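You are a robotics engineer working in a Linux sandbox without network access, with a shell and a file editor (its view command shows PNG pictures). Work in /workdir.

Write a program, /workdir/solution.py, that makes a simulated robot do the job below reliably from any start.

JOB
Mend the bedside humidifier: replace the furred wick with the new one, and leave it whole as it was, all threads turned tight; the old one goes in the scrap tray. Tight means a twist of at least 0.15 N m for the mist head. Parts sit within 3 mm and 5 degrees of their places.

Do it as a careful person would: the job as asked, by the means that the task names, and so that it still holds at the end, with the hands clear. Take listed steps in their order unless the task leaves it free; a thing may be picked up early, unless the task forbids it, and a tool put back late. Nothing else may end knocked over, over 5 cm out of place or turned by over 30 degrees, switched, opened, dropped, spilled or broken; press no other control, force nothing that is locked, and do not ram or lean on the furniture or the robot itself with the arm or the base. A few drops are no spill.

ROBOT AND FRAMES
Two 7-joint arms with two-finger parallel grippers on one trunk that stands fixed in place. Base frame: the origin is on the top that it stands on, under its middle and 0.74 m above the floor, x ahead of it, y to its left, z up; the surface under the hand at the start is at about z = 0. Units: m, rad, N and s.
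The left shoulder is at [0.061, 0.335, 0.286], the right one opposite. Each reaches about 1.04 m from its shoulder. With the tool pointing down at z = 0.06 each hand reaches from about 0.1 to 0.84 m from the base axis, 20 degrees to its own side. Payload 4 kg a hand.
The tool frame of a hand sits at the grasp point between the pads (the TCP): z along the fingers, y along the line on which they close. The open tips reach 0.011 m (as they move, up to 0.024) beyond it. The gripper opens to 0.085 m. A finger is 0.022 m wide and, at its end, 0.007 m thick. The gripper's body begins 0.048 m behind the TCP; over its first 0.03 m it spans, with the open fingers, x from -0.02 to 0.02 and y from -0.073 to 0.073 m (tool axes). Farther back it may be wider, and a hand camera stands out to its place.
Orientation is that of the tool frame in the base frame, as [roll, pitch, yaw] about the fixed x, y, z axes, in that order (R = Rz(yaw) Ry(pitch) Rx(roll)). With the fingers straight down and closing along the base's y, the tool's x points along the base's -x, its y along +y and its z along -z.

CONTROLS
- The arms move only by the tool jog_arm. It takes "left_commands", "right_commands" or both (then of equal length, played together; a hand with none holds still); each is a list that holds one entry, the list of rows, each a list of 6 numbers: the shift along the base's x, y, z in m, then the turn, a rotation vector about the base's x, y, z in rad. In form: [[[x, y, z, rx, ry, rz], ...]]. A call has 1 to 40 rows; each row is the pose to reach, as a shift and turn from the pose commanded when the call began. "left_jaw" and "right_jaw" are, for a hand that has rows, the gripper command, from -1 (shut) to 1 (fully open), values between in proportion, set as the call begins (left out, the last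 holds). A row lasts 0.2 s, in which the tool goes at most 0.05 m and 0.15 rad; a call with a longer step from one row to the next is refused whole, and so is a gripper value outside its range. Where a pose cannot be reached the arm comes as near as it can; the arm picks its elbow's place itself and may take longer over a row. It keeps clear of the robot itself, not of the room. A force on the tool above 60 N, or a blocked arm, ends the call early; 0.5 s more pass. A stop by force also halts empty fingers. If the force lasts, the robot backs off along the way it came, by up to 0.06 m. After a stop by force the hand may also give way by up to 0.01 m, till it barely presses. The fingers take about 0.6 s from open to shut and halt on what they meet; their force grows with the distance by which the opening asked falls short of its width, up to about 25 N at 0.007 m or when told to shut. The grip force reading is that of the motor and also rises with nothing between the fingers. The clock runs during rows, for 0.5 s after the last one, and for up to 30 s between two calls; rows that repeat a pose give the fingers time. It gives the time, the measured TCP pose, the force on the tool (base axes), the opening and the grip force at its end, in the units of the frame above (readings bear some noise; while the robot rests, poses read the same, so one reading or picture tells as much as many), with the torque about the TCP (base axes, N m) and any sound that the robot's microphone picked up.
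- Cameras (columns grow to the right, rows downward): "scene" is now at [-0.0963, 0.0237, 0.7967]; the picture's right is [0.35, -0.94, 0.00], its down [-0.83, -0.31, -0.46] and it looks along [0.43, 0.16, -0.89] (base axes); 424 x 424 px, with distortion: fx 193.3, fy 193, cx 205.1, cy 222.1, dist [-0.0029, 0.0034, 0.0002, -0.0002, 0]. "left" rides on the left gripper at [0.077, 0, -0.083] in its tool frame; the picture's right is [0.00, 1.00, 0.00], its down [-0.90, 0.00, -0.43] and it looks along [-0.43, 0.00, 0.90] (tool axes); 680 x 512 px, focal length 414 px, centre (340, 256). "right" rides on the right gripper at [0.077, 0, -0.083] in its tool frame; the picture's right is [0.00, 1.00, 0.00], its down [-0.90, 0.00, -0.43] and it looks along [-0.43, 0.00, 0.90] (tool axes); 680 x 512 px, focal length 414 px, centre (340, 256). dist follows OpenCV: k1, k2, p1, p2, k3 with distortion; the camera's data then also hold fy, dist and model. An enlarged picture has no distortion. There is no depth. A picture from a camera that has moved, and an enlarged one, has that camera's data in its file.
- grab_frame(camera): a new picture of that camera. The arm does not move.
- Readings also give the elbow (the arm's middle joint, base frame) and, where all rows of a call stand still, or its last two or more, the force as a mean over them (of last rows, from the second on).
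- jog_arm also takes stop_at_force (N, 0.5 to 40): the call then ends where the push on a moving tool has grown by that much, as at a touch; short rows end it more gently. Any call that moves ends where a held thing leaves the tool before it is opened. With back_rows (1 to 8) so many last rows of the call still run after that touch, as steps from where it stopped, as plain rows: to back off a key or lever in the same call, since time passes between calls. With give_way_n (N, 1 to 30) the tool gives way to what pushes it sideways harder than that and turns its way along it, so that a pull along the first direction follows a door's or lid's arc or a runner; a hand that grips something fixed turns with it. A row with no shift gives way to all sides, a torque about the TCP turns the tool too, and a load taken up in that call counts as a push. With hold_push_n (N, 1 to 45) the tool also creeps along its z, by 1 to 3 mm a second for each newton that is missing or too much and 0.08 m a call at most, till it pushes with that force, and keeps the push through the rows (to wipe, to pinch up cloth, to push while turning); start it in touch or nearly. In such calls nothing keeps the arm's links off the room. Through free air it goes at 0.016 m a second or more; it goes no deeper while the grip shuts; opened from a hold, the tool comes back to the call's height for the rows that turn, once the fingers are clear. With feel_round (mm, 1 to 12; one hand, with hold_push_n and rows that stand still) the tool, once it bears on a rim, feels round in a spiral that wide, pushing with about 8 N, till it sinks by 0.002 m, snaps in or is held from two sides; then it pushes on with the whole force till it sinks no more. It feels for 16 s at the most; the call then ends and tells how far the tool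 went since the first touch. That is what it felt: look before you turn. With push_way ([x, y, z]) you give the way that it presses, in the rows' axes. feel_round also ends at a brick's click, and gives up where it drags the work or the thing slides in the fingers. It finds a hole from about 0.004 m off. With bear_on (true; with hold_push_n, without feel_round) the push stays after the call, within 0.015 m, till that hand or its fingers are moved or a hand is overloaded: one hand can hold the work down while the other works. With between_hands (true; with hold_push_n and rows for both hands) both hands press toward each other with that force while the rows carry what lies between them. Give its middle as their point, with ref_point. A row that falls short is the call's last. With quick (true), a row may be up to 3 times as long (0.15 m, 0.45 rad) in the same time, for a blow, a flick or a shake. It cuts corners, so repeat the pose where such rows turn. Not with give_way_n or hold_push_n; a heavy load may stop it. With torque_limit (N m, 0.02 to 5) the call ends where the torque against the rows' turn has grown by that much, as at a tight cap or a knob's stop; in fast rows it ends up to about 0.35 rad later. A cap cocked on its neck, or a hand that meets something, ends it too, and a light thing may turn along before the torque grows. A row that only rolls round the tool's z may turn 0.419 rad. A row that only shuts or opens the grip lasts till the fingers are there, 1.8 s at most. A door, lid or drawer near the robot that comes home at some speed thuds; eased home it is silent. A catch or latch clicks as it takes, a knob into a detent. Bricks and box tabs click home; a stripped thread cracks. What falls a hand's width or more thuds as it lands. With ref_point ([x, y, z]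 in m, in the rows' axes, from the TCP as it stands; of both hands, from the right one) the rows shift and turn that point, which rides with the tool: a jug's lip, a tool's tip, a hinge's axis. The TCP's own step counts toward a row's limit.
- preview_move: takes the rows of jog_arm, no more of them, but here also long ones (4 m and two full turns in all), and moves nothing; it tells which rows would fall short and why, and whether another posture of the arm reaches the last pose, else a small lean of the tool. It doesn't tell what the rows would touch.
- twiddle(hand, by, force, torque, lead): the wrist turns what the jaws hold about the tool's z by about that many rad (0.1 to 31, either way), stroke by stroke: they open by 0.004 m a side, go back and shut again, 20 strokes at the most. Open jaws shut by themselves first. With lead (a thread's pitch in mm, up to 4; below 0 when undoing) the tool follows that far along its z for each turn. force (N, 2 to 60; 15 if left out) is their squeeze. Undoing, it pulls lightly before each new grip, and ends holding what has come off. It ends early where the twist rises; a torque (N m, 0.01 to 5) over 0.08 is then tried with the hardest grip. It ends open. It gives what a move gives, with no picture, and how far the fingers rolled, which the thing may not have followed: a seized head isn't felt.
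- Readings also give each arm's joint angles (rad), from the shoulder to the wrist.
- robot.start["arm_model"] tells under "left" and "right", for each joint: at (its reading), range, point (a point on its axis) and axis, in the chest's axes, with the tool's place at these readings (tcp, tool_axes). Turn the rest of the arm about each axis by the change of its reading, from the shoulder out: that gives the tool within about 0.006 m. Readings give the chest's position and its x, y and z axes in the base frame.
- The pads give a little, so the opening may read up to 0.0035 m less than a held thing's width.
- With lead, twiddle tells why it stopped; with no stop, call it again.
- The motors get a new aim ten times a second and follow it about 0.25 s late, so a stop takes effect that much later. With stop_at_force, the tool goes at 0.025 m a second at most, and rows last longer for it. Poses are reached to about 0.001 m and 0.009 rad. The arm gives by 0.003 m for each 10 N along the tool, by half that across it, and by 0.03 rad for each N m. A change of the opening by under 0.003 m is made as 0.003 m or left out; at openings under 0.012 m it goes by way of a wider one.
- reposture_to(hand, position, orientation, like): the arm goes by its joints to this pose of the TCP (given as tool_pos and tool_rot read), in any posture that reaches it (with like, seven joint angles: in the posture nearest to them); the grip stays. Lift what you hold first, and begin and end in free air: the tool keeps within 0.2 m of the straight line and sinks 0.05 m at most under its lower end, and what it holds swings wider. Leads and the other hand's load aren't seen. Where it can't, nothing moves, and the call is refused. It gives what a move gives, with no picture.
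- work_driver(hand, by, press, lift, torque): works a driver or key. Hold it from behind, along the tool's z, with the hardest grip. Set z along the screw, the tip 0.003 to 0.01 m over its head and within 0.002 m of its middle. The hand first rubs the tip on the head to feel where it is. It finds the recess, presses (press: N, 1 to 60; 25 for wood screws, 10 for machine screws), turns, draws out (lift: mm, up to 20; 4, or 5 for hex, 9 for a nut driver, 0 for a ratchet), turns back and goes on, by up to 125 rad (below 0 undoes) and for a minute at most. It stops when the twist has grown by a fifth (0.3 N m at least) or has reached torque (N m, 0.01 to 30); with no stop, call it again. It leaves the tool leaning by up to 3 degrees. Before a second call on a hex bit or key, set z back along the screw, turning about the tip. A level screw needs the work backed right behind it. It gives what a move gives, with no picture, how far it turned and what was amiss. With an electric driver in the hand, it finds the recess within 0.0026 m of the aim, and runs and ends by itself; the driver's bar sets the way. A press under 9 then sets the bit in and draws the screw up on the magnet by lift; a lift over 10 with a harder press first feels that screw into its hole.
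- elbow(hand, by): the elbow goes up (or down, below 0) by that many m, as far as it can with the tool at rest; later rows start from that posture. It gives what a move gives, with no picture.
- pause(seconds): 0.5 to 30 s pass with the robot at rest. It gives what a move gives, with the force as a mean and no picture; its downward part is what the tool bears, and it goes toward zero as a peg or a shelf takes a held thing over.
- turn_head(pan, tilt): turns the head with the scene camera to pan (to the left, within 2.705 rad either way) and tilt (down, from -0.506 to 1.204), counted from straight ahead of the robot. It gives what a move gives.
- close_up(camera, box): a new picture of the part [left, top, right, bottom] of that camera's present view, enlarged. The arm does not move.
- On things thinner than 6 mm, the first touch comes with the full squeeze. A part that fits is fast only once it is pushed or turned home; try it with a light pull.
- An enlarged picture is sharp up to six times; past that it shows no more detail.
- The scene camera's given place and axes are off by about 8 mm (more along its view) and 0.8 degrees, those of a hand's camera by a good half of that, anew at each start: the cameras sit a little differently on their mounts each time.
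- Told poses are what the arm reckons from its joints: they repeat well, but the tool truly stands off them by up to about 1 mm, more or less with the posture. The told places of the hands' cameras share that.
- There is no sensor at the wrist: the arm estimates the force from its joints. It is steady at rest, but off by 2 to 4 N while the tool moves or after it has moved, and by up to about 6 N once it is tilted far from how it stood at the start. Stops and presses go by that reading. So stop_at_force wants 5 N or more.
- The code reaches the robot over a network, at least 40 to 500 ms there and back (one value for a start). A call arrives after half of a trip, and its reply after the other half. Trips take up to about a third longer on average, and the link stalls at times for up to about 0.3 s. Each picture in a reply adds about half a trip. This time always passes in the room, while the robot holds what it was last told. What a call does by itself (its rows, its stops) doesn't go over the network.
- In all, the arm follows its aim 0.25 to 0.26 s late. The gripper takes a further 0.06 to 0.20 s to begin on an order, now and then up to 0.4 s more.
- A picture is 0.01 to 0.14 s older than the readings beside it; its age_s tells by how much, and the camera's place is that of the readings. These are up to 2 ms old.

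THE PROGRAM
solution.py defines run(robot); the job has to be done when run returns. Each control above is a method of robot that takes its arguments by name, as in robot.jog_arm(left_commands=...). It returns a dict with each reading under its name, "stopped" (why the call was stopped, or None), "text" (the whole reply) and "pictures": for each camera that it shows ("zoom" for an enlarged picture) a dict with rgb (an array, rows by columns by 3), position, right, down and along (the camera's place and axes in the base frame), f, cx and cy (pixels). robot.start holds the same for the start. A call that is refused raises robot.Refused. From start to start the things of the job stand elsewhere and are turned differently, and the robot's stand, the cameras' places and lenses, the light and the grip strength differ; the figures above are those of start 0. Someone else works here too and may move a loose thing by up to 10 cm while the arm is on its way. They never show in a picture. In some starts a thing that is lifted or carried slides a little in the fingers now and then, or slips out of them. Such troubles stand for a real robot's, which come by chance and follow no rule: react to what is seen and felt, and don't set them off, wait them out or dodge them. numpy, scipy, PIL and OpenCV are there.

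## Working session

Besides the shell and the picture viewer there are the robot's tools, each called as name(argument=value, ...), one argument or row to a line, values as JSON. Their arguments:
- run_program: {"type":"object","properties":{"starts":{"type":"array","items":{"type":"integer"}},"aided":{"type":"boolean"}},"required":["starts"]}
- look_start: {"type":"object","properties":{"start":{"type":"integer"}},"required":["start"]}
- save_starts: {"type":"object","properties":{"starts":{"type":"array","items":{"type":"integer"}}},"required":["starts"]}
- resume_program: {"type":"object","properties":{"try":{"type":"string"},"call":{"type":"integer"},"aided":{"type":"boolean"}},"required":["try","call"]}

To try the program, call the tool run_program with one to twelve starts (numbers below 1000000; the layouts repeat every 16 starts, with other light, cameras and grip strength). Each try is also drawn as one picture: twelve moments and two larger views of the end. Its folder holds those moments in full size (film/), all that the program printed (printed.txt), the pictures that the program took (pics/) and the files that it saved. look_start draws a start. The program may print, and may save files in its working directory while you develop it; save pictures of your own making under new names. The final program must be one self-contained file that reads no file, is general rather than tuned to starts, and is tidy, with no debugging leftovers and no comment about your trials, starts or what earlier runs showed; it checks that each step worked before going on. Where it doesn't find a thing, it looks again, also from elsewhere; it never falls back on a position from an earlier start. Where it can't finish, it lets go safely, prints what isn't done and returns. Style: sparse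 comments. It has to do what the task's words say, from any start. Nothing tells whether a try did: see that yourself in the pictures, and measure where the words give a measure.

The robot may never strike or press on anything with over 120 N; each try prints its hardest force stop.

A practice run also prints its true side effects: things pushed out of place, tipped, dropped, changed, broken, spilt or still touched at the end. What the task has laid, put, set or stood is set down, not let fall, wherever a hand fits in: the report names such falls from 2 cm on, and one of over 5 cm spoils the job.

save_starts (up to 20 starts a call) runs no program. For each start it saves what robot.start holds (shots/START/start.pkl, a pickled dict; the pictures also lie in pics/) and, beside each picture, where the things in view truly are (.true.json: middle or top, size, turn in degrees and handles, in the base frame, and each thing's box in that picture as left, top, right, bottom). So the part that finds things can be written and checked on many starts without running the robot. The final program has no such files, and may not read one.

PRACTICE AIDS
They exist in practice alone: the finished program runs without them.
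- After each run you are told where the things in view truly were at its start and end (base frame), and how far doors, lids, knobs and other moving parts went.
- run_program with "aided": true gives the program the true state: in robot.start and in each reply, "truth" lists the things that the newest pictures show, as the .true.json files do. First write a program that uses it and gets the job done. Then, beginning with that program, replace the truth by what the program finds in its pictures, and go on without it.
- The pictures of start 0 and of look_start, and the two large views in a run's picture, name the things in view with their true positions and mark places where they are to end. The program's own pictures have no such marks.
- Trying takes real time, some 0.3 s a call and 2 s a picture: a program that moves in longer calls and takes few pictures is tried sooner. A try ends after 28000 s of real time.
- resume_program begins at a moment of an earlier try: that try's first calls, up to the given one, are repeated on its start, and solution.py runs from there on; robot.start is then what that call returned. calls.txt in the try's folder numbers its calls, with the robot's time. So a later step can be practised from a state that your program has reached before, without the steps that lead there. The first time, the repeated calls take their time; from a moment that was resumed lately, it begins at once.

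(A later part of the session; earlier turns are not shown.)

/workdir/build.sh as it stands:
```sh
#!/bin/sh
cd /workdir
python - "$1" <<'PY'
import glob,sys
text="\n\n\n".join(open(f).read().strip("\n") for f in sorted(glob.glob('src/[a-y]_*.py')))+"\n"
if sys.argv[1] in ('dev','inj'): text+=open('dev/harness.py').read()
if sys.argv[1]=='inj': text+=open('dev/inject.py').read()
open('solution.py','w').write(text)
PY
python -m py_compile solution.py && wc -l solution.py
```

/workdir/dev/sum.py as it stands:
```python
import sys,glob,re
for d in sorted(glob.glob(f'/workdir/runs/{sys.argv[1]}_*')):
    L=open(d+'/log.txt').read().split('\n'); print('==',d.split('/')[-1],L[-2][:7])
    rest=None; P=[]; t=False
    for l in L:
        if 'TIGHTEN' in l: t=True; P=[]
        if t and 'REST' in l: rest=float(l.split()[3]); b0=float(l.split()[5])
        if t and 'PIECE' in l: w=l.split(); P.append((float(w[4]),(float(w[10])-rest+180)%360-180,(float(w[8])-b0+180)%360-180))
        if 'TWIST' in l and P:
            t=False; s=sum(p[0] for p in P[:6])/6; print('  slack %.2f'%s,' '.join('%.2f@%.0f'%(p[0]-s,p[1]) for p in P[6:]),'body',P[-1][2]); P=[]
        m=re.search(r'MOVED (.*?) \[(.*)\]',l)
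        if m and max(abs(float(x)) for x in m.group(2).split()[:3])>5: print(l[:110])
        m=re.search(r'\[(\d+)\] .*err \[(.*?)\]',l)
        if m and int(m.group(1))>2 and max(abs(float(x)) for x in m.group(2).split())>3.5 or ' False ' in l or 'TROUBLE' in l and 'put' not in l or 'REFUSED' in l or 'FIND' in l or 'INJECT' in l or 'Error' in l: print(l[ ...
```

run_program(
  starts=[100,101,102,103,104,105,106,107],
  aided=false,
)

```text
start 100: the program ran to its end; ended at 630 s after 248 calls; force stops 0; side effects: none; picture: runs/024_start100/film.png
truly, at the start (base frame, m): humidifier body middle [0.265, 0.038, 0.056], turned -105.0 degrees; new wick middle [0.301, -0.166, 0.053], turned -101.0 degrees; humidifier hood middle [0.265, 0.038, 0.119], turned -105.0 degrees; scrap tray inside top [0.283, 0.202, 0.014], turned -93.0 degrees; humidifier leaflet middle [0.614, -0.063, 0.133], turned -94.0 degrees; scrap tray middle [0.283, 0.202, 0.023], turned -93.0 degrees; humidifier parts board middle [0.311, 0.005, 0.016], turned -93.0 degrees
truly, at the end (base frame, m): humidifier body middle [0.265, 0.035, 0.056], turned 166.0 degrees; humidifier hood middle [0.266, 0.035, 0.119], turned -104.0 degrees; mist head middle [0.265, 0.035, 0.105], turned 31.0 degrees; furred wick middle [0.282, 0.202, 0.025], turned -10.0 degrees; scrap tray inside top [0.283, 0.202, 0.014], turned -93.0 degrees
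the mist head is not tight yet; looking again
the mist head is not tight yet; looking again
The wick is replaced, the mist head is tight and the hood is back on.

start 101: the program ran to its end; ended at 504 s after 189 calls; force stops 0; side effects: none; picture: runs/024_start101/film.png
truly, at the start (base frame, m): humidifier body middle [0.271, -0.075, 0.056], turned -115.0 degrees; new wick middle [0.206, -0.204, 0.053], turned 43.0 degrees; humidifier hood middle [0.271, -0.075, 0.119], turned -115.0 degrees; mist head middle [0.271, -0.075, 0.105], turned -115.0 degrees; scrap tray inside top [0.299, 0.159, 0.014], turned -97.0 degrees; scrap tray middle [0.299, 0.159, 0.023], turned -97.0 degrees; humidifier parts board middle [0.314, -0.039, 0.016], turned -97.0 degrees; humidifier leaflet middle [0.624, 0.029, 0.133], turned -88.0 degrees
truly, at the end (base frame, m): humidifier body middle [0.272, -0.076, 0.056], turned -124.0 degrees; humidifier hood middle [0.272, -0.076, 0.119], turned -114.0 degrees; mist head middle [0.272, -0.076, 0.105], turned -116.0 degrees; furred wick middle [0.285, 0.159, 0.025], turned -24.0 degrees; scrap tray inside top [0.299, 0.159, 0.014], turned -97.0 degrees
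The wick is replaced, the mist head is tight and the hood is back on.

start 102: the program ran to its end; ended at 484 s after 184 calls; force stops 0; side effects: none; picture: runs/024_start102/film.png
truly, at the start (base frame, m): humidifier body middle [0.398, -0.04, 0.056], turned -86.0 degrees; new wick middle [0.209, -0.073, 0.053], turned 70.0 degrees; humidifier hood middle [0.398, -0.04, 0.119], turned -86.0 degrees; mist head middle [0.398, -0.04, 0.105], turned -86.0 degrees; scrap tray inside top [0.251, 0.069, 0.014], turned 61.0 degrees; humidifier leaflet middle [0.637, -0.07, 0.133], turned -91.0 degrees; scrap tray middle [0.251, 0.069, 0.023], turned 61.0 degrees; humidifier parts board middle [0.339, 0.005, 0.016], turned -96.0 degrees
truly, at the end (base frame, m): humidifier body middle [0.398, -0.041, 0.056], turned -89.0 degrees; humidifier hood middle [0.398, -0.041, 0.119], turned -86.0 degrees; mist head middle [0.398, -0.041, 0.105], turned 90.0 degrees; furred wick middle [0.253, 0.071, 0.025], turned -28.0 degrees; scrap tray inside top [0.251, 0.069, 0.014], turned 61.0 degrees
The wick is replaced, the mist head is tight and the hood is back on.

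start 103: the program ran to its end; ended at 451 s after 182 calls; force stops 0; side effects: none; picture: runs/024_start103/film.png
truly, at the start (base frame, m): humidifier body middle [0.324, 0.031, 0.056], turned -97.0 degrees; new wick middle [0.302, -0.162, 0.053], turned -7.0 degrees; humidifier hood middle [0.324, 0.031, 0.119], turned -97.0 degrees; mist head middle [0.324, 0.031, 0.105], turned -97.0 degrees; scrap tray inside top [0.245, 0.227, 0.014], turned -80.0 degrees; humidifier parts board middle [0.317, 0.041, 0.016], turned -80.0 degrees; humidifier leaflet middle [0.63, -0.095, 0.133], turned -89.0 degrees; scrap tray middle [0.245, 0.227, 0.023], turned -80.0 degrees
truly, at the end (base frame, m): humidifier body middle [0.325, 0.033, 0.056], turned -109.0 degrees; humidifier hood middle [0.325, 0.033, 0.119], turned -97.0 degrees; furred wick middle [0.231, 0.227, 0.025], turned -167.0 degrees; scrap tray inside top [0.246, 0.227, 0.014], turned -80.0 degrees
The wick is replaced, the mist head is tight and the hood is back on.

start 104: the program ran to its end; ended at 528 s after 201 calls; force stops 0; side effects: none; picture: runs/024_start104/film.png
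truly, at the start (base frame, m): humidifier body middle [0.258, 0.04, 0.056], turned -74.0 degrees; new wick middle [0.221, -0.216, 0.053], turned 100.0 degrees; humidifier hood middle [0.258, 0.04, 0.119], turned -74.0 degrees; mist head middle [0.258, 0.04, 0.105], turned -74.0 degrees; scrap tray inside top [0.281, 0.216, 0.014], turned -91.0 degrees; humidifier parts board middle [0.317, 0.02, 0.016], turned -91.0 degrees; humidifier leaflet middle [0.614, 0.178, 0.133], turned -91.0 degrees; scrap tray middle [0.281, 0.216, 0.023], turned -91.0 degrees
truly, at the end (base frame, m): humidifier body middle [0.259, 0.039, 0.056], turned -75.0 degrees; humidifier hood middle [0.259, 0.039, 0.119], turned -74.0 degrees; mist head middle [0.259, 0.039, 0.105], turned 142.0 degrees; furred wick middle [0.269, 0.217, 0.025], turned -8.0 degrees; scrap tray inside top [0.281, 0.216, 0.014], turned -91.0 degrees
the fingers missed the mist head; looking again
The wick is replaced, the mist head is tight and the hood is back on.

start 105: the program ran to its end; ended at 529 s after 216 calls; force stops 0; side effects: none; picture: runs/024_start105/film.png
truly, at the start (base frame, m): humidifier body middle [0.386, -0.011, 0.056], turned -46.0 degrees; new wick middle [0.235, -0.166, 0.053], turned 150.0 degrees; humidifier hood middle [0.386, -0.011, 0.119], turned -46.0 degrees; mist head middle [0.386, -0.011, 0.105], turned -46.0 degrees; scrap tray inside top [0.302, 0.16, 0.014], turned -91.0 degrees; scrap tray middle [0.302, 0.16, 0.023], turned -91.0 degrees; humidifier leaflet middle [0.636, -0.092, 0.133], turned -90.0 degrees; humidifier parts board middle [0.338, -0.036, 0.016], turned -91.0 degrees
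truly, at the end (base frame, m): humidifier body middle [0.388, -0.017, 0.056], turned -106.0 degrees; humidifier hood middle [0.388, -0.017, 0.119], turned -46.0 degrees; mist head middle [0.388, -0.017, 0.105], turned 70.0 degrees; furred wick middle [0.298, 0.159, 0.025], turned 162.0 degrees; scrap tray inside top [0.302, 0.159, 0.014], turned -91.0 degrees
the mist head is not tight yet; looking again
The wick is replaced, the mist head is tight and the hood is back on.

start 106: the program ran to its end; ended at 463 s after 183 calls; force stops 0; side effects: none; picture: runs/024_start106/film.png
truly, at the start (base frame, m): humidifier body middle [0.326, -0.048, 0.056], turned -142.0 degrees; new wick middle [0.222, -0.173, 0.053], turned 104.0 degrees; humidifier hood middle [0.326, -0.048, 0.119], turned -142.0 degrees; mist head middle [0.326, -0.048, 0.105], turned -142.0 degrees; scrap tray inside top [0.311, 0.124, 0.014], turned -97.0 degrees; humidifier leaflet middle [0.645, -0.062, 0.133], turned -92.0 degrees; scrap tray middle [0.311, 0.124, 0.023], turned -97.0 degrees; humidifier parts board middle [0.329, -0.075, 0.016], turned -97.0 degrees
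truly, at the end (base frame, m): humidifier body middle [0.327, -0.048, 0.056], turned -145.0 degrees; humidifier hood middle [0.328, -0.048, 0.119], turned -142.0 degrees; mist head middle [0.327, -0.048, 0.105], turned 82.0 degrees; furred wick middle [0.311, 0.127, 0.025], turned -12.0 degrees; scrap tray inside top [0.311, 0.124, 0.014], turned -97.0 degrees
The wick is replaced, the mist head is tight and the hood is back on.

start 107: the program ran to its end; ended at 494 s after 191 calls; force stops 0; side effects: none; picture: runs/024_start107/film.png
truly, at the start (base frame, m): humidifier body middle [0.246, -0.086, 0.056], turned -63.0 degrees; new wick middle [0.261, 0.06, 0.053], turned -172.0 degrees; humidifier hood middle [0.246, -0.086, 0.119], turned -63.0 degrees; scrap tray inside top [0.233, 0.16, 0.014], turned -88.0 degrees; humidifier leaflet middle [0.585, -0.191, 0.133], turned -90.0 degrees; scrap tray middle [0.233, 0.16, 0.023], turned -88.0 degrees; humidifier parts board middle [0.278, -0.034, 0.016], turned -88.0 degrees
truly, at the end (base frame, m): humidifier body middle [0.248, -0.087, 0.056], turned -70.0 degrees; humidifier hood middle [0.248, -0.087, 0.119], turned -63.0 degrees; mist head middle [0.248, -0.087, 0.105], turned 68.0 degrees; furred wick middle [0.221, 0.172, 0.025], turned -152.0 degrees; scrap tray inside top [0.233, 0.16, 0.014], turned -88.0 degrees
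The wick is replaced, the mist head is tight and the hood is back on.
```

```bash
cd /workdir; ls runs/024_start100; sed -n 135,250p runs/024_start100/calls.txt | cut -c1-220
```

```text
calls.txt
film
film.png
pics
printed.txt
solution.py
135 334.7 s close_up
136 335.3 s close_up
137 335.8 s preview_move
138 338.0 s jog_arm
139 341.9 s jog_arm
140 344.1 s jog_arm
141 408.9 s twiddle
142 430.9 s twiddle
143 434.9 s jog_arm
144 438.9 s jog_arm
145 442.8 s jog_arm
146 444.6 s jog_arm
147 447.2 s jog_arm
148 448.8 s jog_arm
149 450.4 s jog_arm
150 452.0 s jog_arm
151 453.6 s jog_arm
152 455.1 s jog_arm
153 457.3 s jog_arm
154 458.9 s jog_arm
155 460.5 s jog_arm
156 462.1 s jog_arm
157 463.7 s jog_arm
158 465.3 s jog_arm
159 466.9 s jog_arm
160 469.1 s jog_arm
161 470.7 s jog_arm
162 471.0 s grab_frame
163 471.4 s close_up
164 473.4 s jog_arm
165 473.6 s preview_move
166 481.6 s jog_arm
167 483.6 s reposture_to
168 483.9 s close_up
169 484.5 s preview_move
170 490.8 s jog_arm
171 491.1 s grab_frame
172 491.6 s close_up
173 492.2 s close_up
174 492.7 s preview_move
175 494.5 s jog_arm
176 498.7 s jog_arm
177 501.0 s jog_arm
178 503.0 s jog_arm
179 504.8 s jog_arm
180 507.3 s jog_arm
181 509.9 s jog_arm
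182 512.5 s jog_arm
183 515.1 s jog_arm
184 517.7 s jog_arm
185 520.3 s jog_arm
186 522.5 s jog_arm
187 524.0 s jog_arm
188 525.6 s jog_arm
189 527.2 s jog_arm
190 528.8 s jog_arm
191 530.4 s jog_arm
192 532.0 s jog_arm
193 534.2 s jog_arm
194 535.8 s jog_arm
195 536.0 s grab_frame
196 536.5 s close_up
197 538.4 s jog_arm
198 538.7 s preview_move
199 545.3 s jog_arm
200 545.7 s close_up
201 546.3 s preview_move
202 552.7 s jog_arm
203 553.0 s grab_frame
204 553.5 s close_up
205 554.1 s close_up
206 554.5 s preview_move
207 556.7 s jog_arm
208 560.9 s jog_arm
209 563.0 s jog_arm
210 565.0 s jog_arm
211 566.8 s jog_arm
212 569.4 s jog_arm
213 572.0 s jog_arm
214 574.6 s jog_arm
215 577.2 s jog_arm
216 579.8 s jog_arm
217 582.3 s jog_arm
218 584.5 s jog_arm
219 586.1 s jog_arm
220 587.7 s jog_arm
221 589.3 s jog_arm
222 591.7 s jog_arm
223 593.3 s jog_arm
224 593.6 s grab_frame
225 594.1 s close_up
226 595.2 s preview_move
227 598.0 s jog_arm
228 598.3 s grab_frame
229 598.7 s close_up
230 599.4 s close_up
231 600.0 s preview_move
232 601.8 s jog_arm
233 606.0 s jog_arm
234 607.8 s jog_arm
235 608.1 s preview_move
236 611.3 s jog_arm
237 611.6 s grab_frame
238 612.0 s close_up
239 612.7 s close_up
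240 613.2 s preview_move
241 617.9 s jog_arm
242 620.0 s jog_arm
243 621.6 s jog_arm
244 621.9 s grab_frame
245 622.3 s close_up
246 623.0 s preview_move
247 629.4 s jog_arm
248 629.6 s close_up
```

View /workdir/runs/024_start100/film.png

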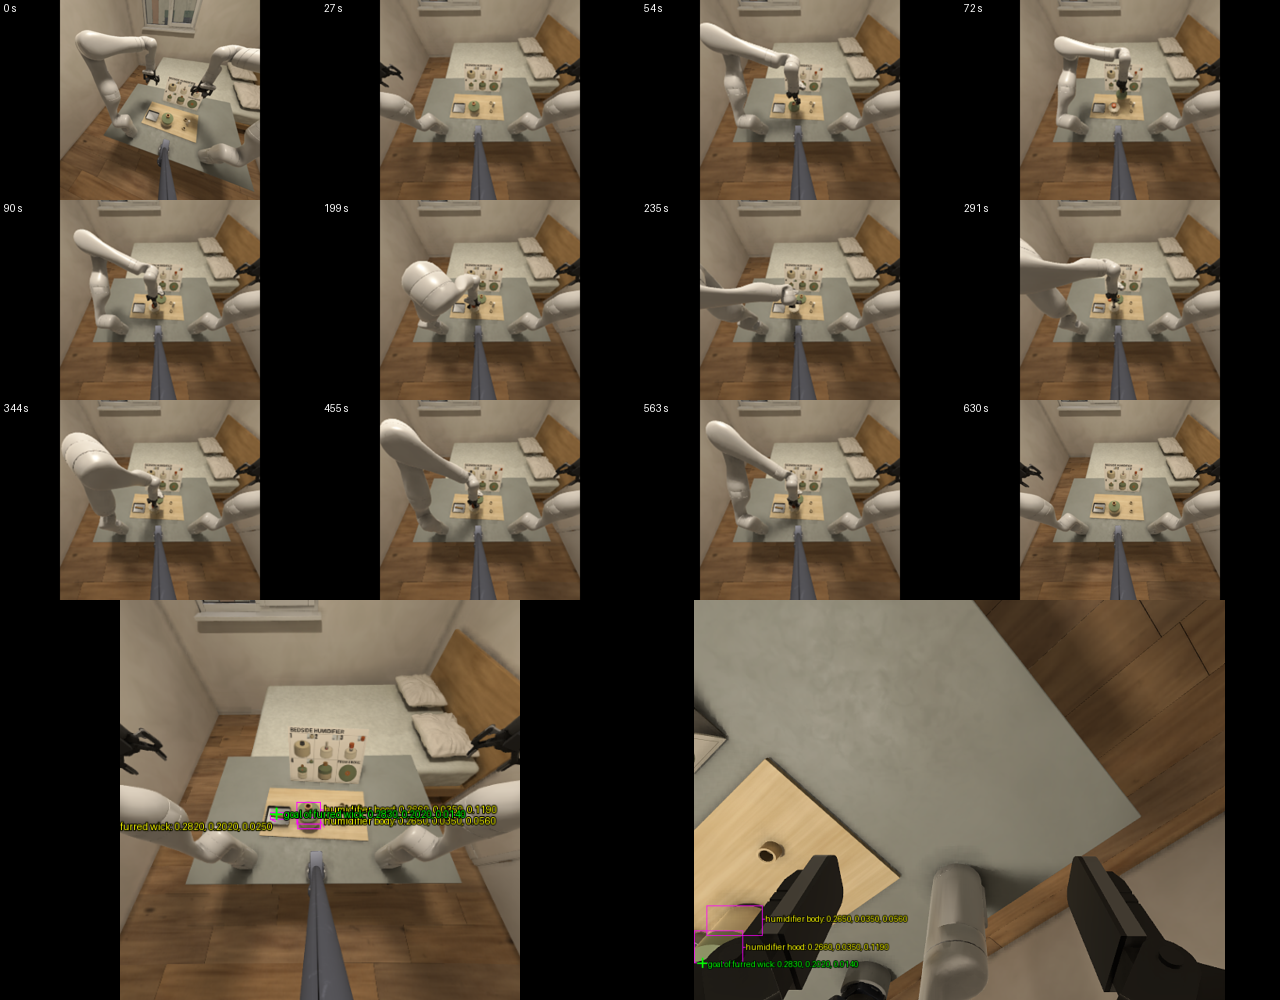

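```bash
cd /workdir; cp solution.py dev/final_024.py; ./build.sh dev
```

```text
1689 solution.py
```

run_program(
  starts=[100,104,105],
  aided=true,
)

```text
start 100: the program ran to its end; ended at 574 s after 222 calls; force stops 0; side effects: none; picture: runs/025_start100/film.png
truly, at the start (base frame, m): humidifier body middle [0.265, 0.038, 0.056], turned -105.0 degrees; new wick middle [0.301, -0.166, 0.053], turned -101.0 degrees; humidifier hood middle [0.265, 0.038, 0.119], turned -105.0 degrees; scrap tray inside top [0.283, 0.202, 0.014], turned -93.0 degrees; humidifier leaflet middle [0.614, -0.063, 0.133], turned -94.0 degrees; scrap tray middle [0.283, 0.202, 0.023], turned -93.0 degrees; humidifier parts board middle [0.311, 0.005, 0.016], turned -93.0 degrees
truly, at the end (base frame, m): humidifier body middle [0.265, 0.04, 0.056], turned 178.0 degrees; humidifier hood middle [0.266, 0.04, 0.119], turned -105.0 degrees; mist head middle [0.265, 0.04, 0.105], turned -18.0 degrees; furred wick middle [0.281, 0.2, 0.025], turned -174.0 degrees; scrap tray inside top [0.283, 0.203, 0.014], turned -93.0 degrees
the mist head is not tight yet; looking again
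The wick is replaced, the mist head is tight and the hood is back on.

start 104: the program ran to its end; ended at 487 s after 185 calls; force stops 0; side effects: none; picture: runs/025_start104/film.png
truly, at the start (base frame, m): humidifier body middle [0.258, 0.04, 0.056], turned -74.0 degrees; new wick middle [0.221, -0.216, 0.053], turned 100.0 degrees; humidifier hood middle [0.258, 0.04, 0.119], turned -74.0 degrees; mist head middle [0.258, 0.04, 0.105], turned -74.0 degrees; scrap tray inside top [0.281, 0.216, 0.014], turned -91.0 degrees; humidifier parts board middle [0.317, 0.02, 0.016], turned -91.0 degrees; humidifier leaflet middle [0.614, 0.178, 0.133], turned -91.0 degrees; scrap tray middle [0.281, 0.216, 0.023], turned -91.0 degrees
truly, at the end (base frame, m): humidifier body middle [0.26, 0.04, 0.056], turned -80.0 degrees; humidifier hood middle [0.26, 0.04, 0.119], turned -73.0 degrees; mist head middle [0.26, 0.04, 0.105], turned -55.0 degrees; furred wick middle [0.268, 0.217, 0.025], turned -19.0 degrees; scrap tray inside top [0.281, 0.216, 0.014], turned -91.0 degrees
The wick is replaced, the mist head is tight and the hood is back on.

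start 105: the program ran to its end; ended at 463 s after 185 calls; force stops 0; side effects: none; picture: runs/025_start105/film.png
truly, at the start (base frame, m): humidifier body middle [0.386, -0.011, 0.056], turned -46.0 degrees; new wick middle [0.235, -0.166, 0.053], turned 150.0 degrees; humidifier hood middle [0.386, -0.011, 0.119], turned -46.0 degrees; mist head middle [0.386, -0.011, 0.105], turned -46.0 degrees; scrap tray inside top [0.302, 0.16, 0.014], turned -91.0 degrees; scrap tray middle [0.302, 0.16, 0.023], turned -91.0 degrees; humidifier leaflet middle [0.636, -0.092, 0.133], turned -90.0 degrees; humidifier parts board middle [0.338, -0.036, 0.016], turned -91.0 degrees
truly, at the end (base frame, m): humidifier body middle [0.386, -0.012, 0.056], turned -74.0 degrees; humidifier hood middle [0.386, -0.012, 0.119], turned -46.0 degrees; mist head middle [0.386, -0.012, 0.105], turned 103.0 degrees; furred wick middle [0.306, 0.152, 0.025], turned -93.0 degrees; scrap tray inside top [0.304, 0.162, 0.014], turned -90.0 degrees
The wick is replaced, the mist head is tight and the hood is back on.
```

```bash
cd /workdir; python dev/sum.py 025; for s in 100 105; do echo == $s; awk '/TIGHTEN/{p=1} /CARRY hood seat/{p=0} p' runs/025_start$s/log.txt | grep -v "grasps\|preview" | cut -c1-190; done
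```

```text
== 025_start100  573.5 
 467.9 TROUBLE tighten the mist head is not tight yet
  slack 0.07 0.19@10 0.07@13 0.07@15 0.14@15 0.05@16 -0.33@16 -0.09@16 body -31.0
  slack -0.01 0.16@0 0.17@1 0.09@1 -0.12@2 0.37@2 0.17@2 0.09@2 body -46.0
== 025_start104  487.1 
  slack 0.09 0.28@9 0.71@13 0.62@13 0.45@14 body -6.0
== 025_start105  462.8 
  slack 0.06 0.30@8 0.01@11 -0.02@13 0.00@15 0.37@15 0.16@15 0.27@16 body -28.0
== 100
 328.4 TIGHTEN right
 328.4    REST rel 177.0 body -105.0
 331.4   #137 jog_ r 4 {right_jaw: 1.0} [265.7  38.3 173.9] F [ 0.6 -0.8 -0.7] Tz -0.02 w 0.0848 g 0.1   
 331.4  [24] sight mist head () [] True [0.9] err [-0.6  0.7 -0.1] tilt 0/0 fitted 0.2s
 335.5   #142 jog_ r 5 {right_jaw: 0.46} [265.8  38.3 174.1] F [ 0.7 -0.8 -0.5] Tz -0.01 w 0.062 g 0.1   
 339.6   #143 jog_ r 17 {stop_at_force: 9} [264.9  38.9 124.9] F [-0.6 -1.2 -1.7] Tz 0.01 w 0.062 g 0.1   
 341.8   #144 jog_ r 5 {right_jaw: -1.0} [265.8  38.4 125.2] F [ 1.2 -3.  -1.6] Tz 0.01 w 0.044 g 35.0   
 407.1   #145 twid r 0 {by: 18.05, lead: 2.0, force: 20, torque: 0.22} [266.4  38.2 121.1] F [ 0.5  0.5 -2.4] Tz -0.03 w 0.0648 g 0.1  15.882 
 431.4   #146 twid r 0 {by: 2.17, lead: 2.0, force: 20, torque: 0.22} [265.7  39.6 120.7] F [-0.2  0.  -1.4] Tz -0.19 w 0.0648 g 0.1  2.164 
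 435.7   #147 jog_ r 18 {right_jaw: 0.46} [266.2  38.9 121.5] F [ 0.2  0.2 -1.7] Tz 0.05 w 0.0616 g 0.1   
 440.1   #148 jog_ r 18 {right_jaw: 0.46} [264.9  40.  120.3] F [-0.6  0.8  0.5] Tz 0.1 w 0.0616 g 0.1   
 441.9   #149 jog_ r 5 {right_jaw: -1.0} [264.9  40.1 120.3] F [-0.5  0.7  0.7] Tz 0.11 w 0.0423 g 34.8   
 444.5   #150 jog_ r 9 {hold_push_n: 9} [264.9  40.1 120.3] F [-1.8 -1.7  9.4] Tz 0.08 w 0.0423 g 35.0   
 444.5    PIECE 0.0 Tz 0.08 head 122.0 body -105.0 rel 133.0 Fz 9.4
 446.1   #151 jog_ r 4 {hold_push_n: 9} [265.1  40.2 120.2] F [-1.  -1.1  8.5] Tz -0.01 w 0.0423 g 35.0   
 446.1    PIECE -0.14071118430775179 Tz -0.01 head 114.0 body -105.0 rel 141.0 Fz 8.5
 447.7   #152 jog_ r 4 {hold_push_n: 9} [265.4  40.2 120.2] F [-0.7 -1.9  7.9] Tz 0.13 w 0.0423 g 34.3   
 447.7    PIECE -0.14071118430775179 Tz 0.13 head 106.0 body -105.0 rel 149.0 Fz 7.9
 449.3   #153 jog_ r 4 {hold_push_n: 9} [265.8  40.2 120.2] F [ 0.1 -1.7  7.5] Tz 0.14 w 0.0423 g 34.2   
 449.3    PIECE -0.14071118430775179 Tz 0.14 head 98.0 body -105.0 rel 157.0 Fz 7.5
 450.9   #154 jog_ r 4 {hold_push_n: 9} [266.1  40.2 120.1] F [-0.1 -2.9  8.9] Tz 0.06 w 0.0423 g 34.4   
 450.9    PIECE -0.14071118430775179 Tz 0.06 head 90.0 body -105.0 rel 165.0 Fz 8.9
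 452.4   #155 jog_ r 4 {hold_push_n: 9} [266.3  40.2 120.1] F [-0.5 -2.3  6.6] Tz 0.03 w 0.0423 g 35.4   
 452.4    PIECE -0.14071118430775179 Tz 0.03 head 82.0 body -105.0 rel 173.0 Fz 6.6
 454.6   #156 jog_ r 7 {hold_push_n: 9} [266.5  40.1 120. ] F [-1.  -0.5  6. ] Tz 0.26 w 0.0423 g 34.8   
 454.6    PIECE -0.25 Tz 0.26 head 68.0 body -105.0 rel 187.0 Fz 6.0
 456.2   MOVED humidifier body [-1.  0.  0. -4.  0.]
 456.2   MOVED new wick [-1.  0.  0. -4.  0.]
 456.2   #157 jog_ r 4 {hold_push_n: 9} [265.7  39.8 120. ] F [0.6 0.1 6.3] Tz 0.14 w 0.0423 g 35.1   
 456.2    PIECE -0.12 Tz 0.14 head 61.0 body -109.0 rel 190.0 Fz 6.3
 457.8   MOVED humidifier body [ 0.  1.  0. -5.  0.]
 457.8   MOVED new wick [ 1.  1.  0. -5.  0.]
 457.8   #158 jog_ r 4 {hold_push_n: 9} [266.   40.6 119.8] F [1.  2.  5.7] Tz 0.14 w 0.0423 g 34.4   
 457.8    PIECE -0.12 Tz 0.14 head 54.0 body -114.0 rel 192.0 Fz 5.7
 459.4   MOVED humidifier body [ 1.  0.  0. -6.  0.]
 459.4   MOVED new wick [ 0.  0.  0. -6.  0.]
 459.4   #159 jog_ r 4 {hold_push_n: 9} [266.6  40.1 119.6] F [ 1.5 -1.  11.9] Tz 0.21 w 0.0423 g 34.1   
 459.4    PIECE -0.12 Tz 0.21 head 48.0 body -120.0 rel 192.0 Fz 11.9
 461.0   MOVED humidifier body [-1.  0.  0. -5.  0.]
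 461.0   MOVED new wick [ 0. -1.  0. -5.  0.]
 461.0   #160 jog_ r 4 {hold_push_n: 9} [266.1  39.7 119.8] F [0.5 1.8 6.4] Tz 0.12 w 0.0423 g 34.5   
 461.0    PIECE -0.1 Tz 0.12 head 42.0 body -125.0 rel 193.0 Fz 6.4
 462.6   MOVED humidifier body [ 0.  0.  0. -5.  0.]
 462.6   MOVED new wick [-1.  1.  0. -5.  0.]
 462.6   #161 jog_ r 4 {hold_push_n: 9} [265.8  39.9 119.8] F [ 0.9 -1.   8.1] Tz -0.26 w 0.0428 g 34.9   
 462.6    PIECE -0.1 Tz -0.26 head 37.0 body -130.0 rel 193.0 Fz 8.1
 464.2   MOVED humidifier body [-1.  0.  0. -6.  0.]
 464.2   MOVED new wick [ 0.  0.  0. -6.  0.]
 464.2   #162 jog_ r 4 {hold_push_n: 9} [265.4  40.3 119.6] F [-1.9  1.7  8.2] Tz -0.02 w 0.0428 g 35.0   
 464.2    PIECE -0.1 Tz -0.02 head 31.0 body -136.0 rel 193.0 Fz 8.2
 466.4   #163 jog_ r 5 {right_jaw: 0.46} [265.   39.5 114.6] F [ 1.2  0.8 -0.6] Tz 0.0 w 0.0616 g 0.0   
 467.9   #164 jog_ r 4 {} [264.6  40.1 164.5] F [-0.8 -0.2  0.4] Tz -0.1 w 0.0616 g 0.1   
 467.9  [25] sight mist head () [] True [0.91] err [-1.4  0.7 -0.3] tilt 0/0 fitted 0.2s
 467.9 TROUBLE tighten the mist head is not tight yet
 467.9 TWIST [0.265, 0.039, 0.105] -166.0 -136.0
 467.9 BACK_OFF right
 470.6   #167 jog_ r 4 {} [265.2  39.8 210.5] F [-1.8  1.6 -2.9] Tz -0.12 w 0.0616 g 0.0   
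 470.6 SURVEY right
 477.7   #169 jog_ r 30 {right_jaw: 1.0} [ 299.9 -560.5  399.5] F [-0.3  1.2 -1.5] Tz -0.1 w 0.0853 g 0.0   
 481.8   #170 repo r 0 {} [ 300.1 -560.   399.7] F [ 0.  -0.5 -2.1] Tz -0.17 w 0.0853 g 0.0   
 481.8  [26] track body () [] True [0.83] err [-1.7  0.4]  0.0s
 481.8 TIGHTEN right
 481.8    REST rel 194.0 body -136.0
 489.7   #173 jog_ r 31 {right_jaw: 1.0} [262.7  39.2 169.1] F [-1.3  0.1  0.1] Tz 0.03 w 0.0853 g 0.1   
 489.7  [27] sight mist head () [] True [0.9] err [-1.5  0.8  0.1] tilt 0/0 fitted 0.2s
 493.9   #178 jog_ r 5 {right_jaw: 0.46} [263.   39.2 168.4] F [-1.   0.3  0.7] Tz 0.02 w 0.0624 g 0.0   
 497.9   #179 jog_ r 16 {stop_at_force: 9} [263.9  39.6 119.2] F [ 0.9  1.8 -0.9] Tz 0.0 w 0.0624 g 0.1   
 500.1   #180 jog_ r 5 {right_jaw: -1.0} [264.   39.2 119.4] F [ 1.4 -0.3 -1. ] Tz -0.05 w 0.0428 g 34.6   
 503.4   #181 jog_ r 13 {right_jaw: 0.46} [263.7  39.7 119.4] F [ 0.6  1.9 -1.2] Tz 0.08 w 0.0616 g 0.1   
 505.6   #182 jog_ r 5 {right_jaw: -1.0} [264.1  39.9 119.5] F [ 0.8  3.9 -1.3] Tz 0.19 w 0.0428 g 34.4   
 508.2   #183 jog_ r 9 {hold_push_n: 9} [264.1  40.  119.5] F [0.  1.7 7.3] Tz -0.03 w 0.0428 g 34.4   
 508.2    PIECE 0.0 Tz -0.03 head 31.0 body -136.0 rel 193.0 Fz 7.3
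 510.8   #184 jog_ r 9 {hold_push_n: 9} [264.1  40.1 119.5] F [0.  0.5 9.6] Tz 0.25 w 0.0428 g 35.0   
 510.8    PIECE -0.0 Tz 0.25 head 31.0 body -136.0 rel 193.0 Fz 9.6
 513.4   #185 jog_ r 9 {hold_push_n: 9} [264.1  40.1 119.5] F [ 0.5 -1.3 11.9] Tz -0.06 w 0.0428 g 34.3   
 513.4    PIECE -0.0 Tz -0.06 head 31.0 body -136.0 rel 193.0 Fz 11.9
 516.0   #186 jog_ r 9 {hold_push_n: 9} [264.1  40.5 119.7] F [-0.8  1.9  5.9] Tz 0.18 w 0.0428 g 34.2   
 516.0    PIECE -0.0 Tz 0.18 head 31.0 body -135.0 rel 194.0 Fz 5.9
 518.6   #187 jog_ r 9 {hold_push_n: 9} [264.1  40.5 119.7] F [0.1 0.3 8.4] Tz -0.29 w 0.0428 g 34.4   
 518.6    PIECE -0.0 Tz -0.29 head 31.0 body -135.0 rel 194.0 Fz 8.4
 521.1   #188 jog_ r 9 {hold_push_n: 9} [264.1  40.5 119.7] F [ 0.6 -1.   9.6] Tz -0.13 w 0.0428 g 34.8   
 521.1    PIECE -0.0 Tz -0.13 head 31.0 body -135.0 rel 194.0 Fz 9.6
 523.4   MOVED humidifier body [ -1.   0.   0. -12.   0.]
 523.4   MOVED new wick [ -1.  -1.   0. -12.   0.]
 523.4   #189 jog_ r 7 {hold_push_n: 9} [263.2  40.8 119.4] F [-0.3 -0.7  8.4] Tz 0.15 w 0.0423 g 34.7   
 523.4    PIECE -0.25 Tz 0.15 head 19.0 body -147.0 rel 194.0 Fz 8.4
 524.9   MOVED humidifier body [ 0.  0.  0. -6.  0.]
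 524.9   MOVED new wick [ 0.  0.  0. -5.  0.]
 524.9   #190 jog_ r 4 {hold_push_n: 9} [263.2  40.7 119.3] F [-2.5  1.4  8.9] Tz 0.16 w 0.0423 g 34.2   
 524.9    PIECE -0.12 Tz 0.16 head 12.0 body -153.0 rel 195.0 Fz 8.9
 526.5   MOVED humidifier body [-1.  0.  0. -6.  0.]
 526.5   MOVED new wick [ 0.  1.  0. -7.  0.]
 526.5   #191 jog_ r 4 {hold_push_n: 9} [263.1  41.4 119.2] F [ 0.4 -1.1 11.8] Tz 0.08 w 0.0428 g 34.6   
 526.5    PIECE -0.12 Tz 0.08 head 6.0 body -159.0 rel 195.0 Fz 11.8
 528.1   MOVED humidifier body [ 2.  0.  0. -6.  0.]
 528.1   MOVED new wick [ 1.  0.  0. -6.  0.]
 528.1   #192 jog_ r 4 {hold_push_n: 9} [264.6  41.6 119. ] F [ 1.7 -2.   8.8] Tz -0.13 w 0.0428 g 35.1   
 528.1    PIECE -0.12 Tz -0.13 head -1.0 body -165.0 rel 196.0 Fz 8.8
 529.7   MOVED humidifier body [ 0.  0.  0. -6.  0.]
 529.7   MOVED new wick [ 1.  0.  0. -6.  0.]
 529.7   #193 jog_ r 4 {hold_push_n: 9} [265.1  41.  118.9] F [2.6 0.2 8.5] Tz 0.36 w 0.0428 g 34.3   
 529.7    PIECE -0.1 Tz 0.36 head -7.0 body -171.0 rel 196.0 Fz 8.5
 531.3   MOVED humidifier body [ 0.  0.  0. -5.  0.]
 531.3   MOVED new wick [-1. -1.  0. -5.  0.]
 531.3   #194 jog_ r 4 {hold_push_n: 9} [264.6  40.4 118.6] F [ 2.6 -1.5 10.4] Tz 0.16 w 0.0428 g 34.7   
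 531.3    PIECE -0.1 Tz 0.16 head -12.0 body -176.0 rel 196.0 Fz 10.4
 532.9   MOVED humidifier body [ 0.  0.  0. -6.  0.]
 532.9   MOVED new wick [ 0.  0.  0. -6.  0.]
 532.9   #195 jog_ r 4 {hold_push_n: 9} [265.5  40.6 118.9] F [1.7 1.7 7.5] Tz 0.08 w 0.0428 g 34.4   
 532.9    PIECE -0.1 Tz 0.08 head -18.0 body 178.0 rel 196.0 Fz 7.5
 535.1   #196 jog_ r 5 {right_jaw: 0.46} [263.4  39.9 114.7] F [0.4 0.5 0.1] Tz 0.01 w 0.0616 g 0.1   
 536.7   #197 jog_ r 4 {} [263.7  39.6 164.1] F [-0.7  0.8 -1.9] Tz -0.13 w 0.0616 g 0.0   
 536.7  [28] sight mist head () [] True [0.91] err [-0.7  0.5  0. ] tilt 0/0 fitted 0.2s
 536.7 TWIST [0.265, 0.04, 0.105] 196.0 178.0
== 105
 297.9 TIGHTEN left
 297.9    REST rel 167.0 body -46.0
 299.9   #131 jog_ l 4 {left_jaw: 1.0} [385.2 -10.7 175.1] F [-1.6 -0.7  1.2] Tz 0.02 w 0.0852 g 0.2   
 299.9  [24] sight mist head () [] True [0.84] err [-0.1  0.4  0. ] tilt 0/0 fitted 0.2s
 302.2   #136 jog_ l 5 {left_jaw: 0.46} [385.2 -10.7 175. ] F [-1.6 -0.6  1.2] Tz 0.03 w 0.0624 g 0.0   
 306.2   #137 jog_ l 17 {stop_at_force: 9} [386.6 -10.3 124.4] F [-0.2 -1.1 -0.8] Tz 0.1 w 0.0624 g 0.1   
 308.0   #138 jog_ l 5 {left_jaw: -1.0} [385.9 -11.1 125. ] F [-2.4 -1.7 -0.9] Tz 0.08 w 0.0424 g 37.8   
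 372.2   #139 twid l 0 {by: 18.05, lead: 2.0, force: 20, torque: 0.22} [386.2 -10.9 119.6] F [-0.4 -1.8 -2.2] Tz 0.09 w 0.0636 g 0.1  16.232 
 393.9   #140 twid l 0 {by: 1.82, lead: 2.0, force: 20, torque: 0.22} [386.  -10.  118.8] F [-2.8 -0.6 -0.4] Tz -0.06 w 0.0636 g 0.1  1.815 
 397.7   #141 jog_ l 16 {left_jaw: 0.46} [386.5  -9.8 119.3] F [-1.1 -1.2  0.1] Tz -0.07 w 0.0636 g 0.1   
 401.3   #142 jog_ l 15 {left_jaw: 0.46} [385.7 -10.  118.6] F [-1.1 -2.4  0.7] Tz 0.02 w 0.0636 g 0.1   
 404.9   #143 jog_ l 15 {left_jaw: 0.46} [386.5 -10.5 118.8] F [-2.8 -2.8 -1. ] Tz 0.13 w 0.0636 g 0.3   
 406.5   #144 jog_ l 5 {left_jaw: -1.0} [386.  -10.1 118.9] F [-1.2 -1.3 -0.4] Tz 0.1 w 0.0428 g 37.3   
 408.9   #145 jog_ l 9 {hold_push_n: 9} [386.1 -10.1 118.9] F [-3.3  1.2  9.4] Tz 0.1 w 0.0428 g 37.2   
 408.9    PIECE 0.0 Tz 0.1 head -168.0 body -46.0 rel 122.0 Fz 9.4
 410.3   #146 jog_ l 4 {hold_push_n: 9} [386.1 -10.1 118.9] F [-4.4 -0.2 12.1] Tz 0.11 w 0.0428 g 37.0   
 410.3    PIECE -0.1405111843077519 Tz 0.11 head -176.0 body -46.0 rel 130.0 Fz 12.1
 411.6   #147 jog_ l 4 {hold_push_n: 9} [386.1 -10.1 118.8] F [-2.9  2.4  9.5] Tz 0.16 w 0.0428 g 37.4   
 411.6    PIECE -0.1405111843077519 Tz 0.16 head 176.0 body -46.0 rel 138.0 Fz 9.5
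 413.0   #148 jog_ l 4 {hold_push_n: 9} [386.1 -10.1 118.8] F [-2.7  2.2  8.2] Tz -0.07 w 0.0428 g 37.4   
 413.0    PIECE -0.1405111843077519 Tz -0.07 head 169.0 body -46.0 rel 145.0 Fz 8.2
 414.4   #149 jog_ l 4 {hold_push_n: 9} [386.1 -10.2 118.8] F [-5.5  0.8  8.2] Tz 0.03 w 0.0428 g 37.2   
 414.4    PIECE -0.1405111843077519 Tz 0.03 head 160.0 body -46.0 rel 154.0 Fz 8.2
 415.8   #150 jog_ l 4 {hold_push_n: 9} [386.2 -10.2 118.7] F [-5.5  2.9 10.5] Tz 0.03 w 0.0428 g 37.4   
 415.8    PIECE -0.1405111843077519 Tz 0.03 head 152.0 body -46.0 rel 162.0 Fz 10.5
 417.8   #151 jog_ l 7 {hold_push_n: 9} [386.2 -10.2 118.6] F [-3.   1.7  7.7] Tz 0.36 w 0.0428 g 37.5   
 417.8    PIECE -0.25 Tz 0.36 head 139.0 body -46.0 rel 175.0 Fz 7.7
 419.2   MOVED humidifier body [ 1. -2.  0. -4.  0.]
 419.2   MOVED new wick [ 1. -1.  0. -3.  0.]
 419.2   #152 jog_ l 4 {hold_push_n: 9} [387.2 -11.7 118.3] F [-1.  -0.5  6.9] Tz 0.07 w 0.0424 g 37.4   
 419.2    PIECE -0.12 Tz 0.07 head 132.0 body -50.0 rel 178.0 Fz 6.9
 420.6   MOVED humidifier body [ 0. -1.  0. -4.  0.]
 420.6   MOVED new wick [ 0. -1.  0. -5.  0.]
 420.6   #153 jog_ l 4 {hold_push_n: 9} [387.1 -12.6 118.3] F [-4.8 -1.9 11.5] Tz 0.04 w 0.0424 g 37.7   
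 420.6    PIECE -0.12 Tz 0.04 head 126.0 body -54.0 rel 180.0 Fz 11.5
 422.0   MOVED humidifier body [-1.  0.  0. -5.  0.]
 422.0   MOVED new wick [-1. -1.  0. -5.  0.]
 422.0   #154 jog_ l 4 {hold_push_n: 9} [386.2 -13.  118.4] F [-4.2 -2.2 12. ] Tz 0.06 w 0.0424 g 37.4   
 422.0    PIECE -0.12 Tz 0.06 head 119.0 body -59.0 rel 182.0 Fz 12.0
 423.4   MOVED humidifier body [ 0.  0.  0. -5.  0.]
 423.4   MOVED new wick [ 1.  1.  0. -5.  0.]
 423.4   #155 jog_ l 4 {hold_push_n: 9} [386.2 -12.5 118.3] F [-1.  -0.9  6.5] Tz 0.43 w 0.0424 g 37.2   
 423.4    PIECE -0.1 Tz 0.43 head 114.0 body -64.0 rel 182.0 Fz 6.5
 424.7   MOVED humidifier body [ 0.  1.  0. -5.  0.]
 424.7   MOVED new wick [ 0.  0.  0. -5.  0.]
 424.7   #156 jog_ l 4 {hold_push_n: 9} [386.2 -12.4 118.2] F [-1.9 -2.  11.8] Tz 0.22 w 0.0424 g 37.5   
 424.7    PIECE -0.1 Tz 0.22 head 109.0 body -69.0 rel 182.0 Fz 11.8
 426.1   MOVED humidifier body [ 0.  0.  0. -5.  0.]
 426.1   MOVED new wick [-1.  0.  0. -5.  0.]
 426.1   #157 jog_ l 4 {hold_push_n: 9} [385.9 -12.1 118.2] F [-1.8 -2.2  6.3] Tz 0.33 w 0.0424 g 36.9   
 426.1    PIECE -0.1 Tz 0.33 head 103.0 body -74.0 rel 183.0 Fz 6.3
 428.1   #158 jog_ l 5 {left_jaw: 0.46} [386.   -9.7 113.5] F [-0.2 -2.  -0.4] Tz 0.06 w 0.0628 g 0.2   
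 429.5   #159 jog_ l 4 {} [386.3 -10.  163.5] F [-1.6 -2.  -1.3] Tz -0.04 w 0.0628 g 0.0   
 429.5  [25] sight mist head () [] True [0.89] err [0.6 0.  0.2] tilt 0/0 fitted 0.2s
 429.5 TWIST [0.386, -0.012, 0.105] -177.0 -74.0
```

```bash
cd /workdir; sed -n 36,110p runs/024_start104/calls.txt | tr '\n' ';' | cut -c1-2400; echo; ls runs/024_start104/pics | head -80 | tr '\n' ' '
```

```text
36 65.2 s close_up;37 65.5 s preview_move;38 71.6 s jog_arm;39 73.2 s jog_arm;40 74.7 s jog_arm;41 74.8 s grab_frame;42 75.1 s close_up;43 76.1 s preview_move;44 78.6 s jog_arm;45 78.7 s grab_frame;46 79.0 s close_up;47 79.5 s close_up;48 80.0 s preview_move;49 81.6 s jog_arm;50 85.7 s jog_arm;51 87.3 s jog_arm;52 89.8 s jog_arm;53 92.8 s jog_arm;54 165.5 s twiddle;55 214.9 s twiddle;56 215.2 s preview_move;57 219.3 s jog_arm;58 219.4 s grab_frame;59 219.7 s close_up;60 220.0 s close_up;61 220.3 s preview_move;62 226.3 s jog_arm;63 228.0 s jog_arm;64 230.0 s jog_arm;65 230.2 s grab_frame;66 230.5 s close_up;67 236.0 s preview_move;68 238.8 s jog_arm;69 238.9 s grab_frame;70 239.2 s close_up;71 239.6 s close_up;72 242.4 s preview_move;73 244.5 s jog_arm;74 248.6 s jog_arm;75 250.4 s jog_arm;76 251.0 s preview_move;77 254.8 s jog_arm;78 258.7 s jog_arm;79 258.9 s grab_frame;80 259.1 s close_up;81 259.6 s close_up;82 260.0 s preview_move;83 266.3 s jog_arm;84 268.1 s jog_arm;85 270.0 s jog_arm;86 270.1 s grab_frame;87 270.3 s close_up;88 272.3 s preview_move;89 276.2 s jog_arm;90 279.8 s jog_arm;91 280.0 s grab_frame;92 280.2 s close_up;93 280.6 s close_up;94 281.5 s preview_move;95 283.1 s jog_arm;96 287.0 s jog_arm;97 288.6 s jog_arm;98 288.9 s preview_move;99 292.5 s jog_arm;100 292.6 s grab_frame;101 292.9 s close_up;102 293.4 s close_up;103 293.6 s preview_move;104 299.1 s jog_arm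;105 300.7 s jog_arm;106 302.1 s jog_arm;107 302.3 s grab_frame;108 302.5 s close_up;109 303.5 s preview_move;110 306.1 s jog_arm;

000_left.json 000_left.png 000_right.json 000_right.png 000_scene.json 000_scene.png 008_zoom.json 008_zoom.png 009_zoom.json 009_zoom.png 014_left.json 014_left.png 017_left.json 017_left.png 021_left.json 021_left.png 024_left.json 024_left.png 028_left.json 028_left.png 031_left.json 031_left.png 032_zoom.json 032_zoom.png 034_zoom.json 034_zoom.png 043_left.json 043_left.png 044_zoom.json 044_zoom.png 045_zoom.json 045_zoom.png 051_left.json 051_left.png 052_zoom.json 052_zoom.png 056_left.json 056_left.png 057_zoom.json 057_zoom.png 058_zoom.json 058_zoom.png 073_left.json 073_left.png 074_zoom.json 074_zoom.png 075_zoom.json 075_zoom.png 081_left.json 081_left.png 082_zoom.json 082_zoom.png 086_left.json 086_left.png 087_zoom.json 087_zoom.png 088_zoom.json 088_zoom.png 097_left.json 097_left.png 098_zoom.json 098_zoom.png 099_zoom.json 099_zoom.png 105_left.json 105_left.png 106_zoom.json 106_zoom.png 110_left.json 110_left.png 111_zoom.json 111_zoom.png 112_zoom.json 112_zoom.png 120_left.json 120_left.png 121_zoom.json 121_zoom.png 122_zoom.json 122_zoom.png 
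```

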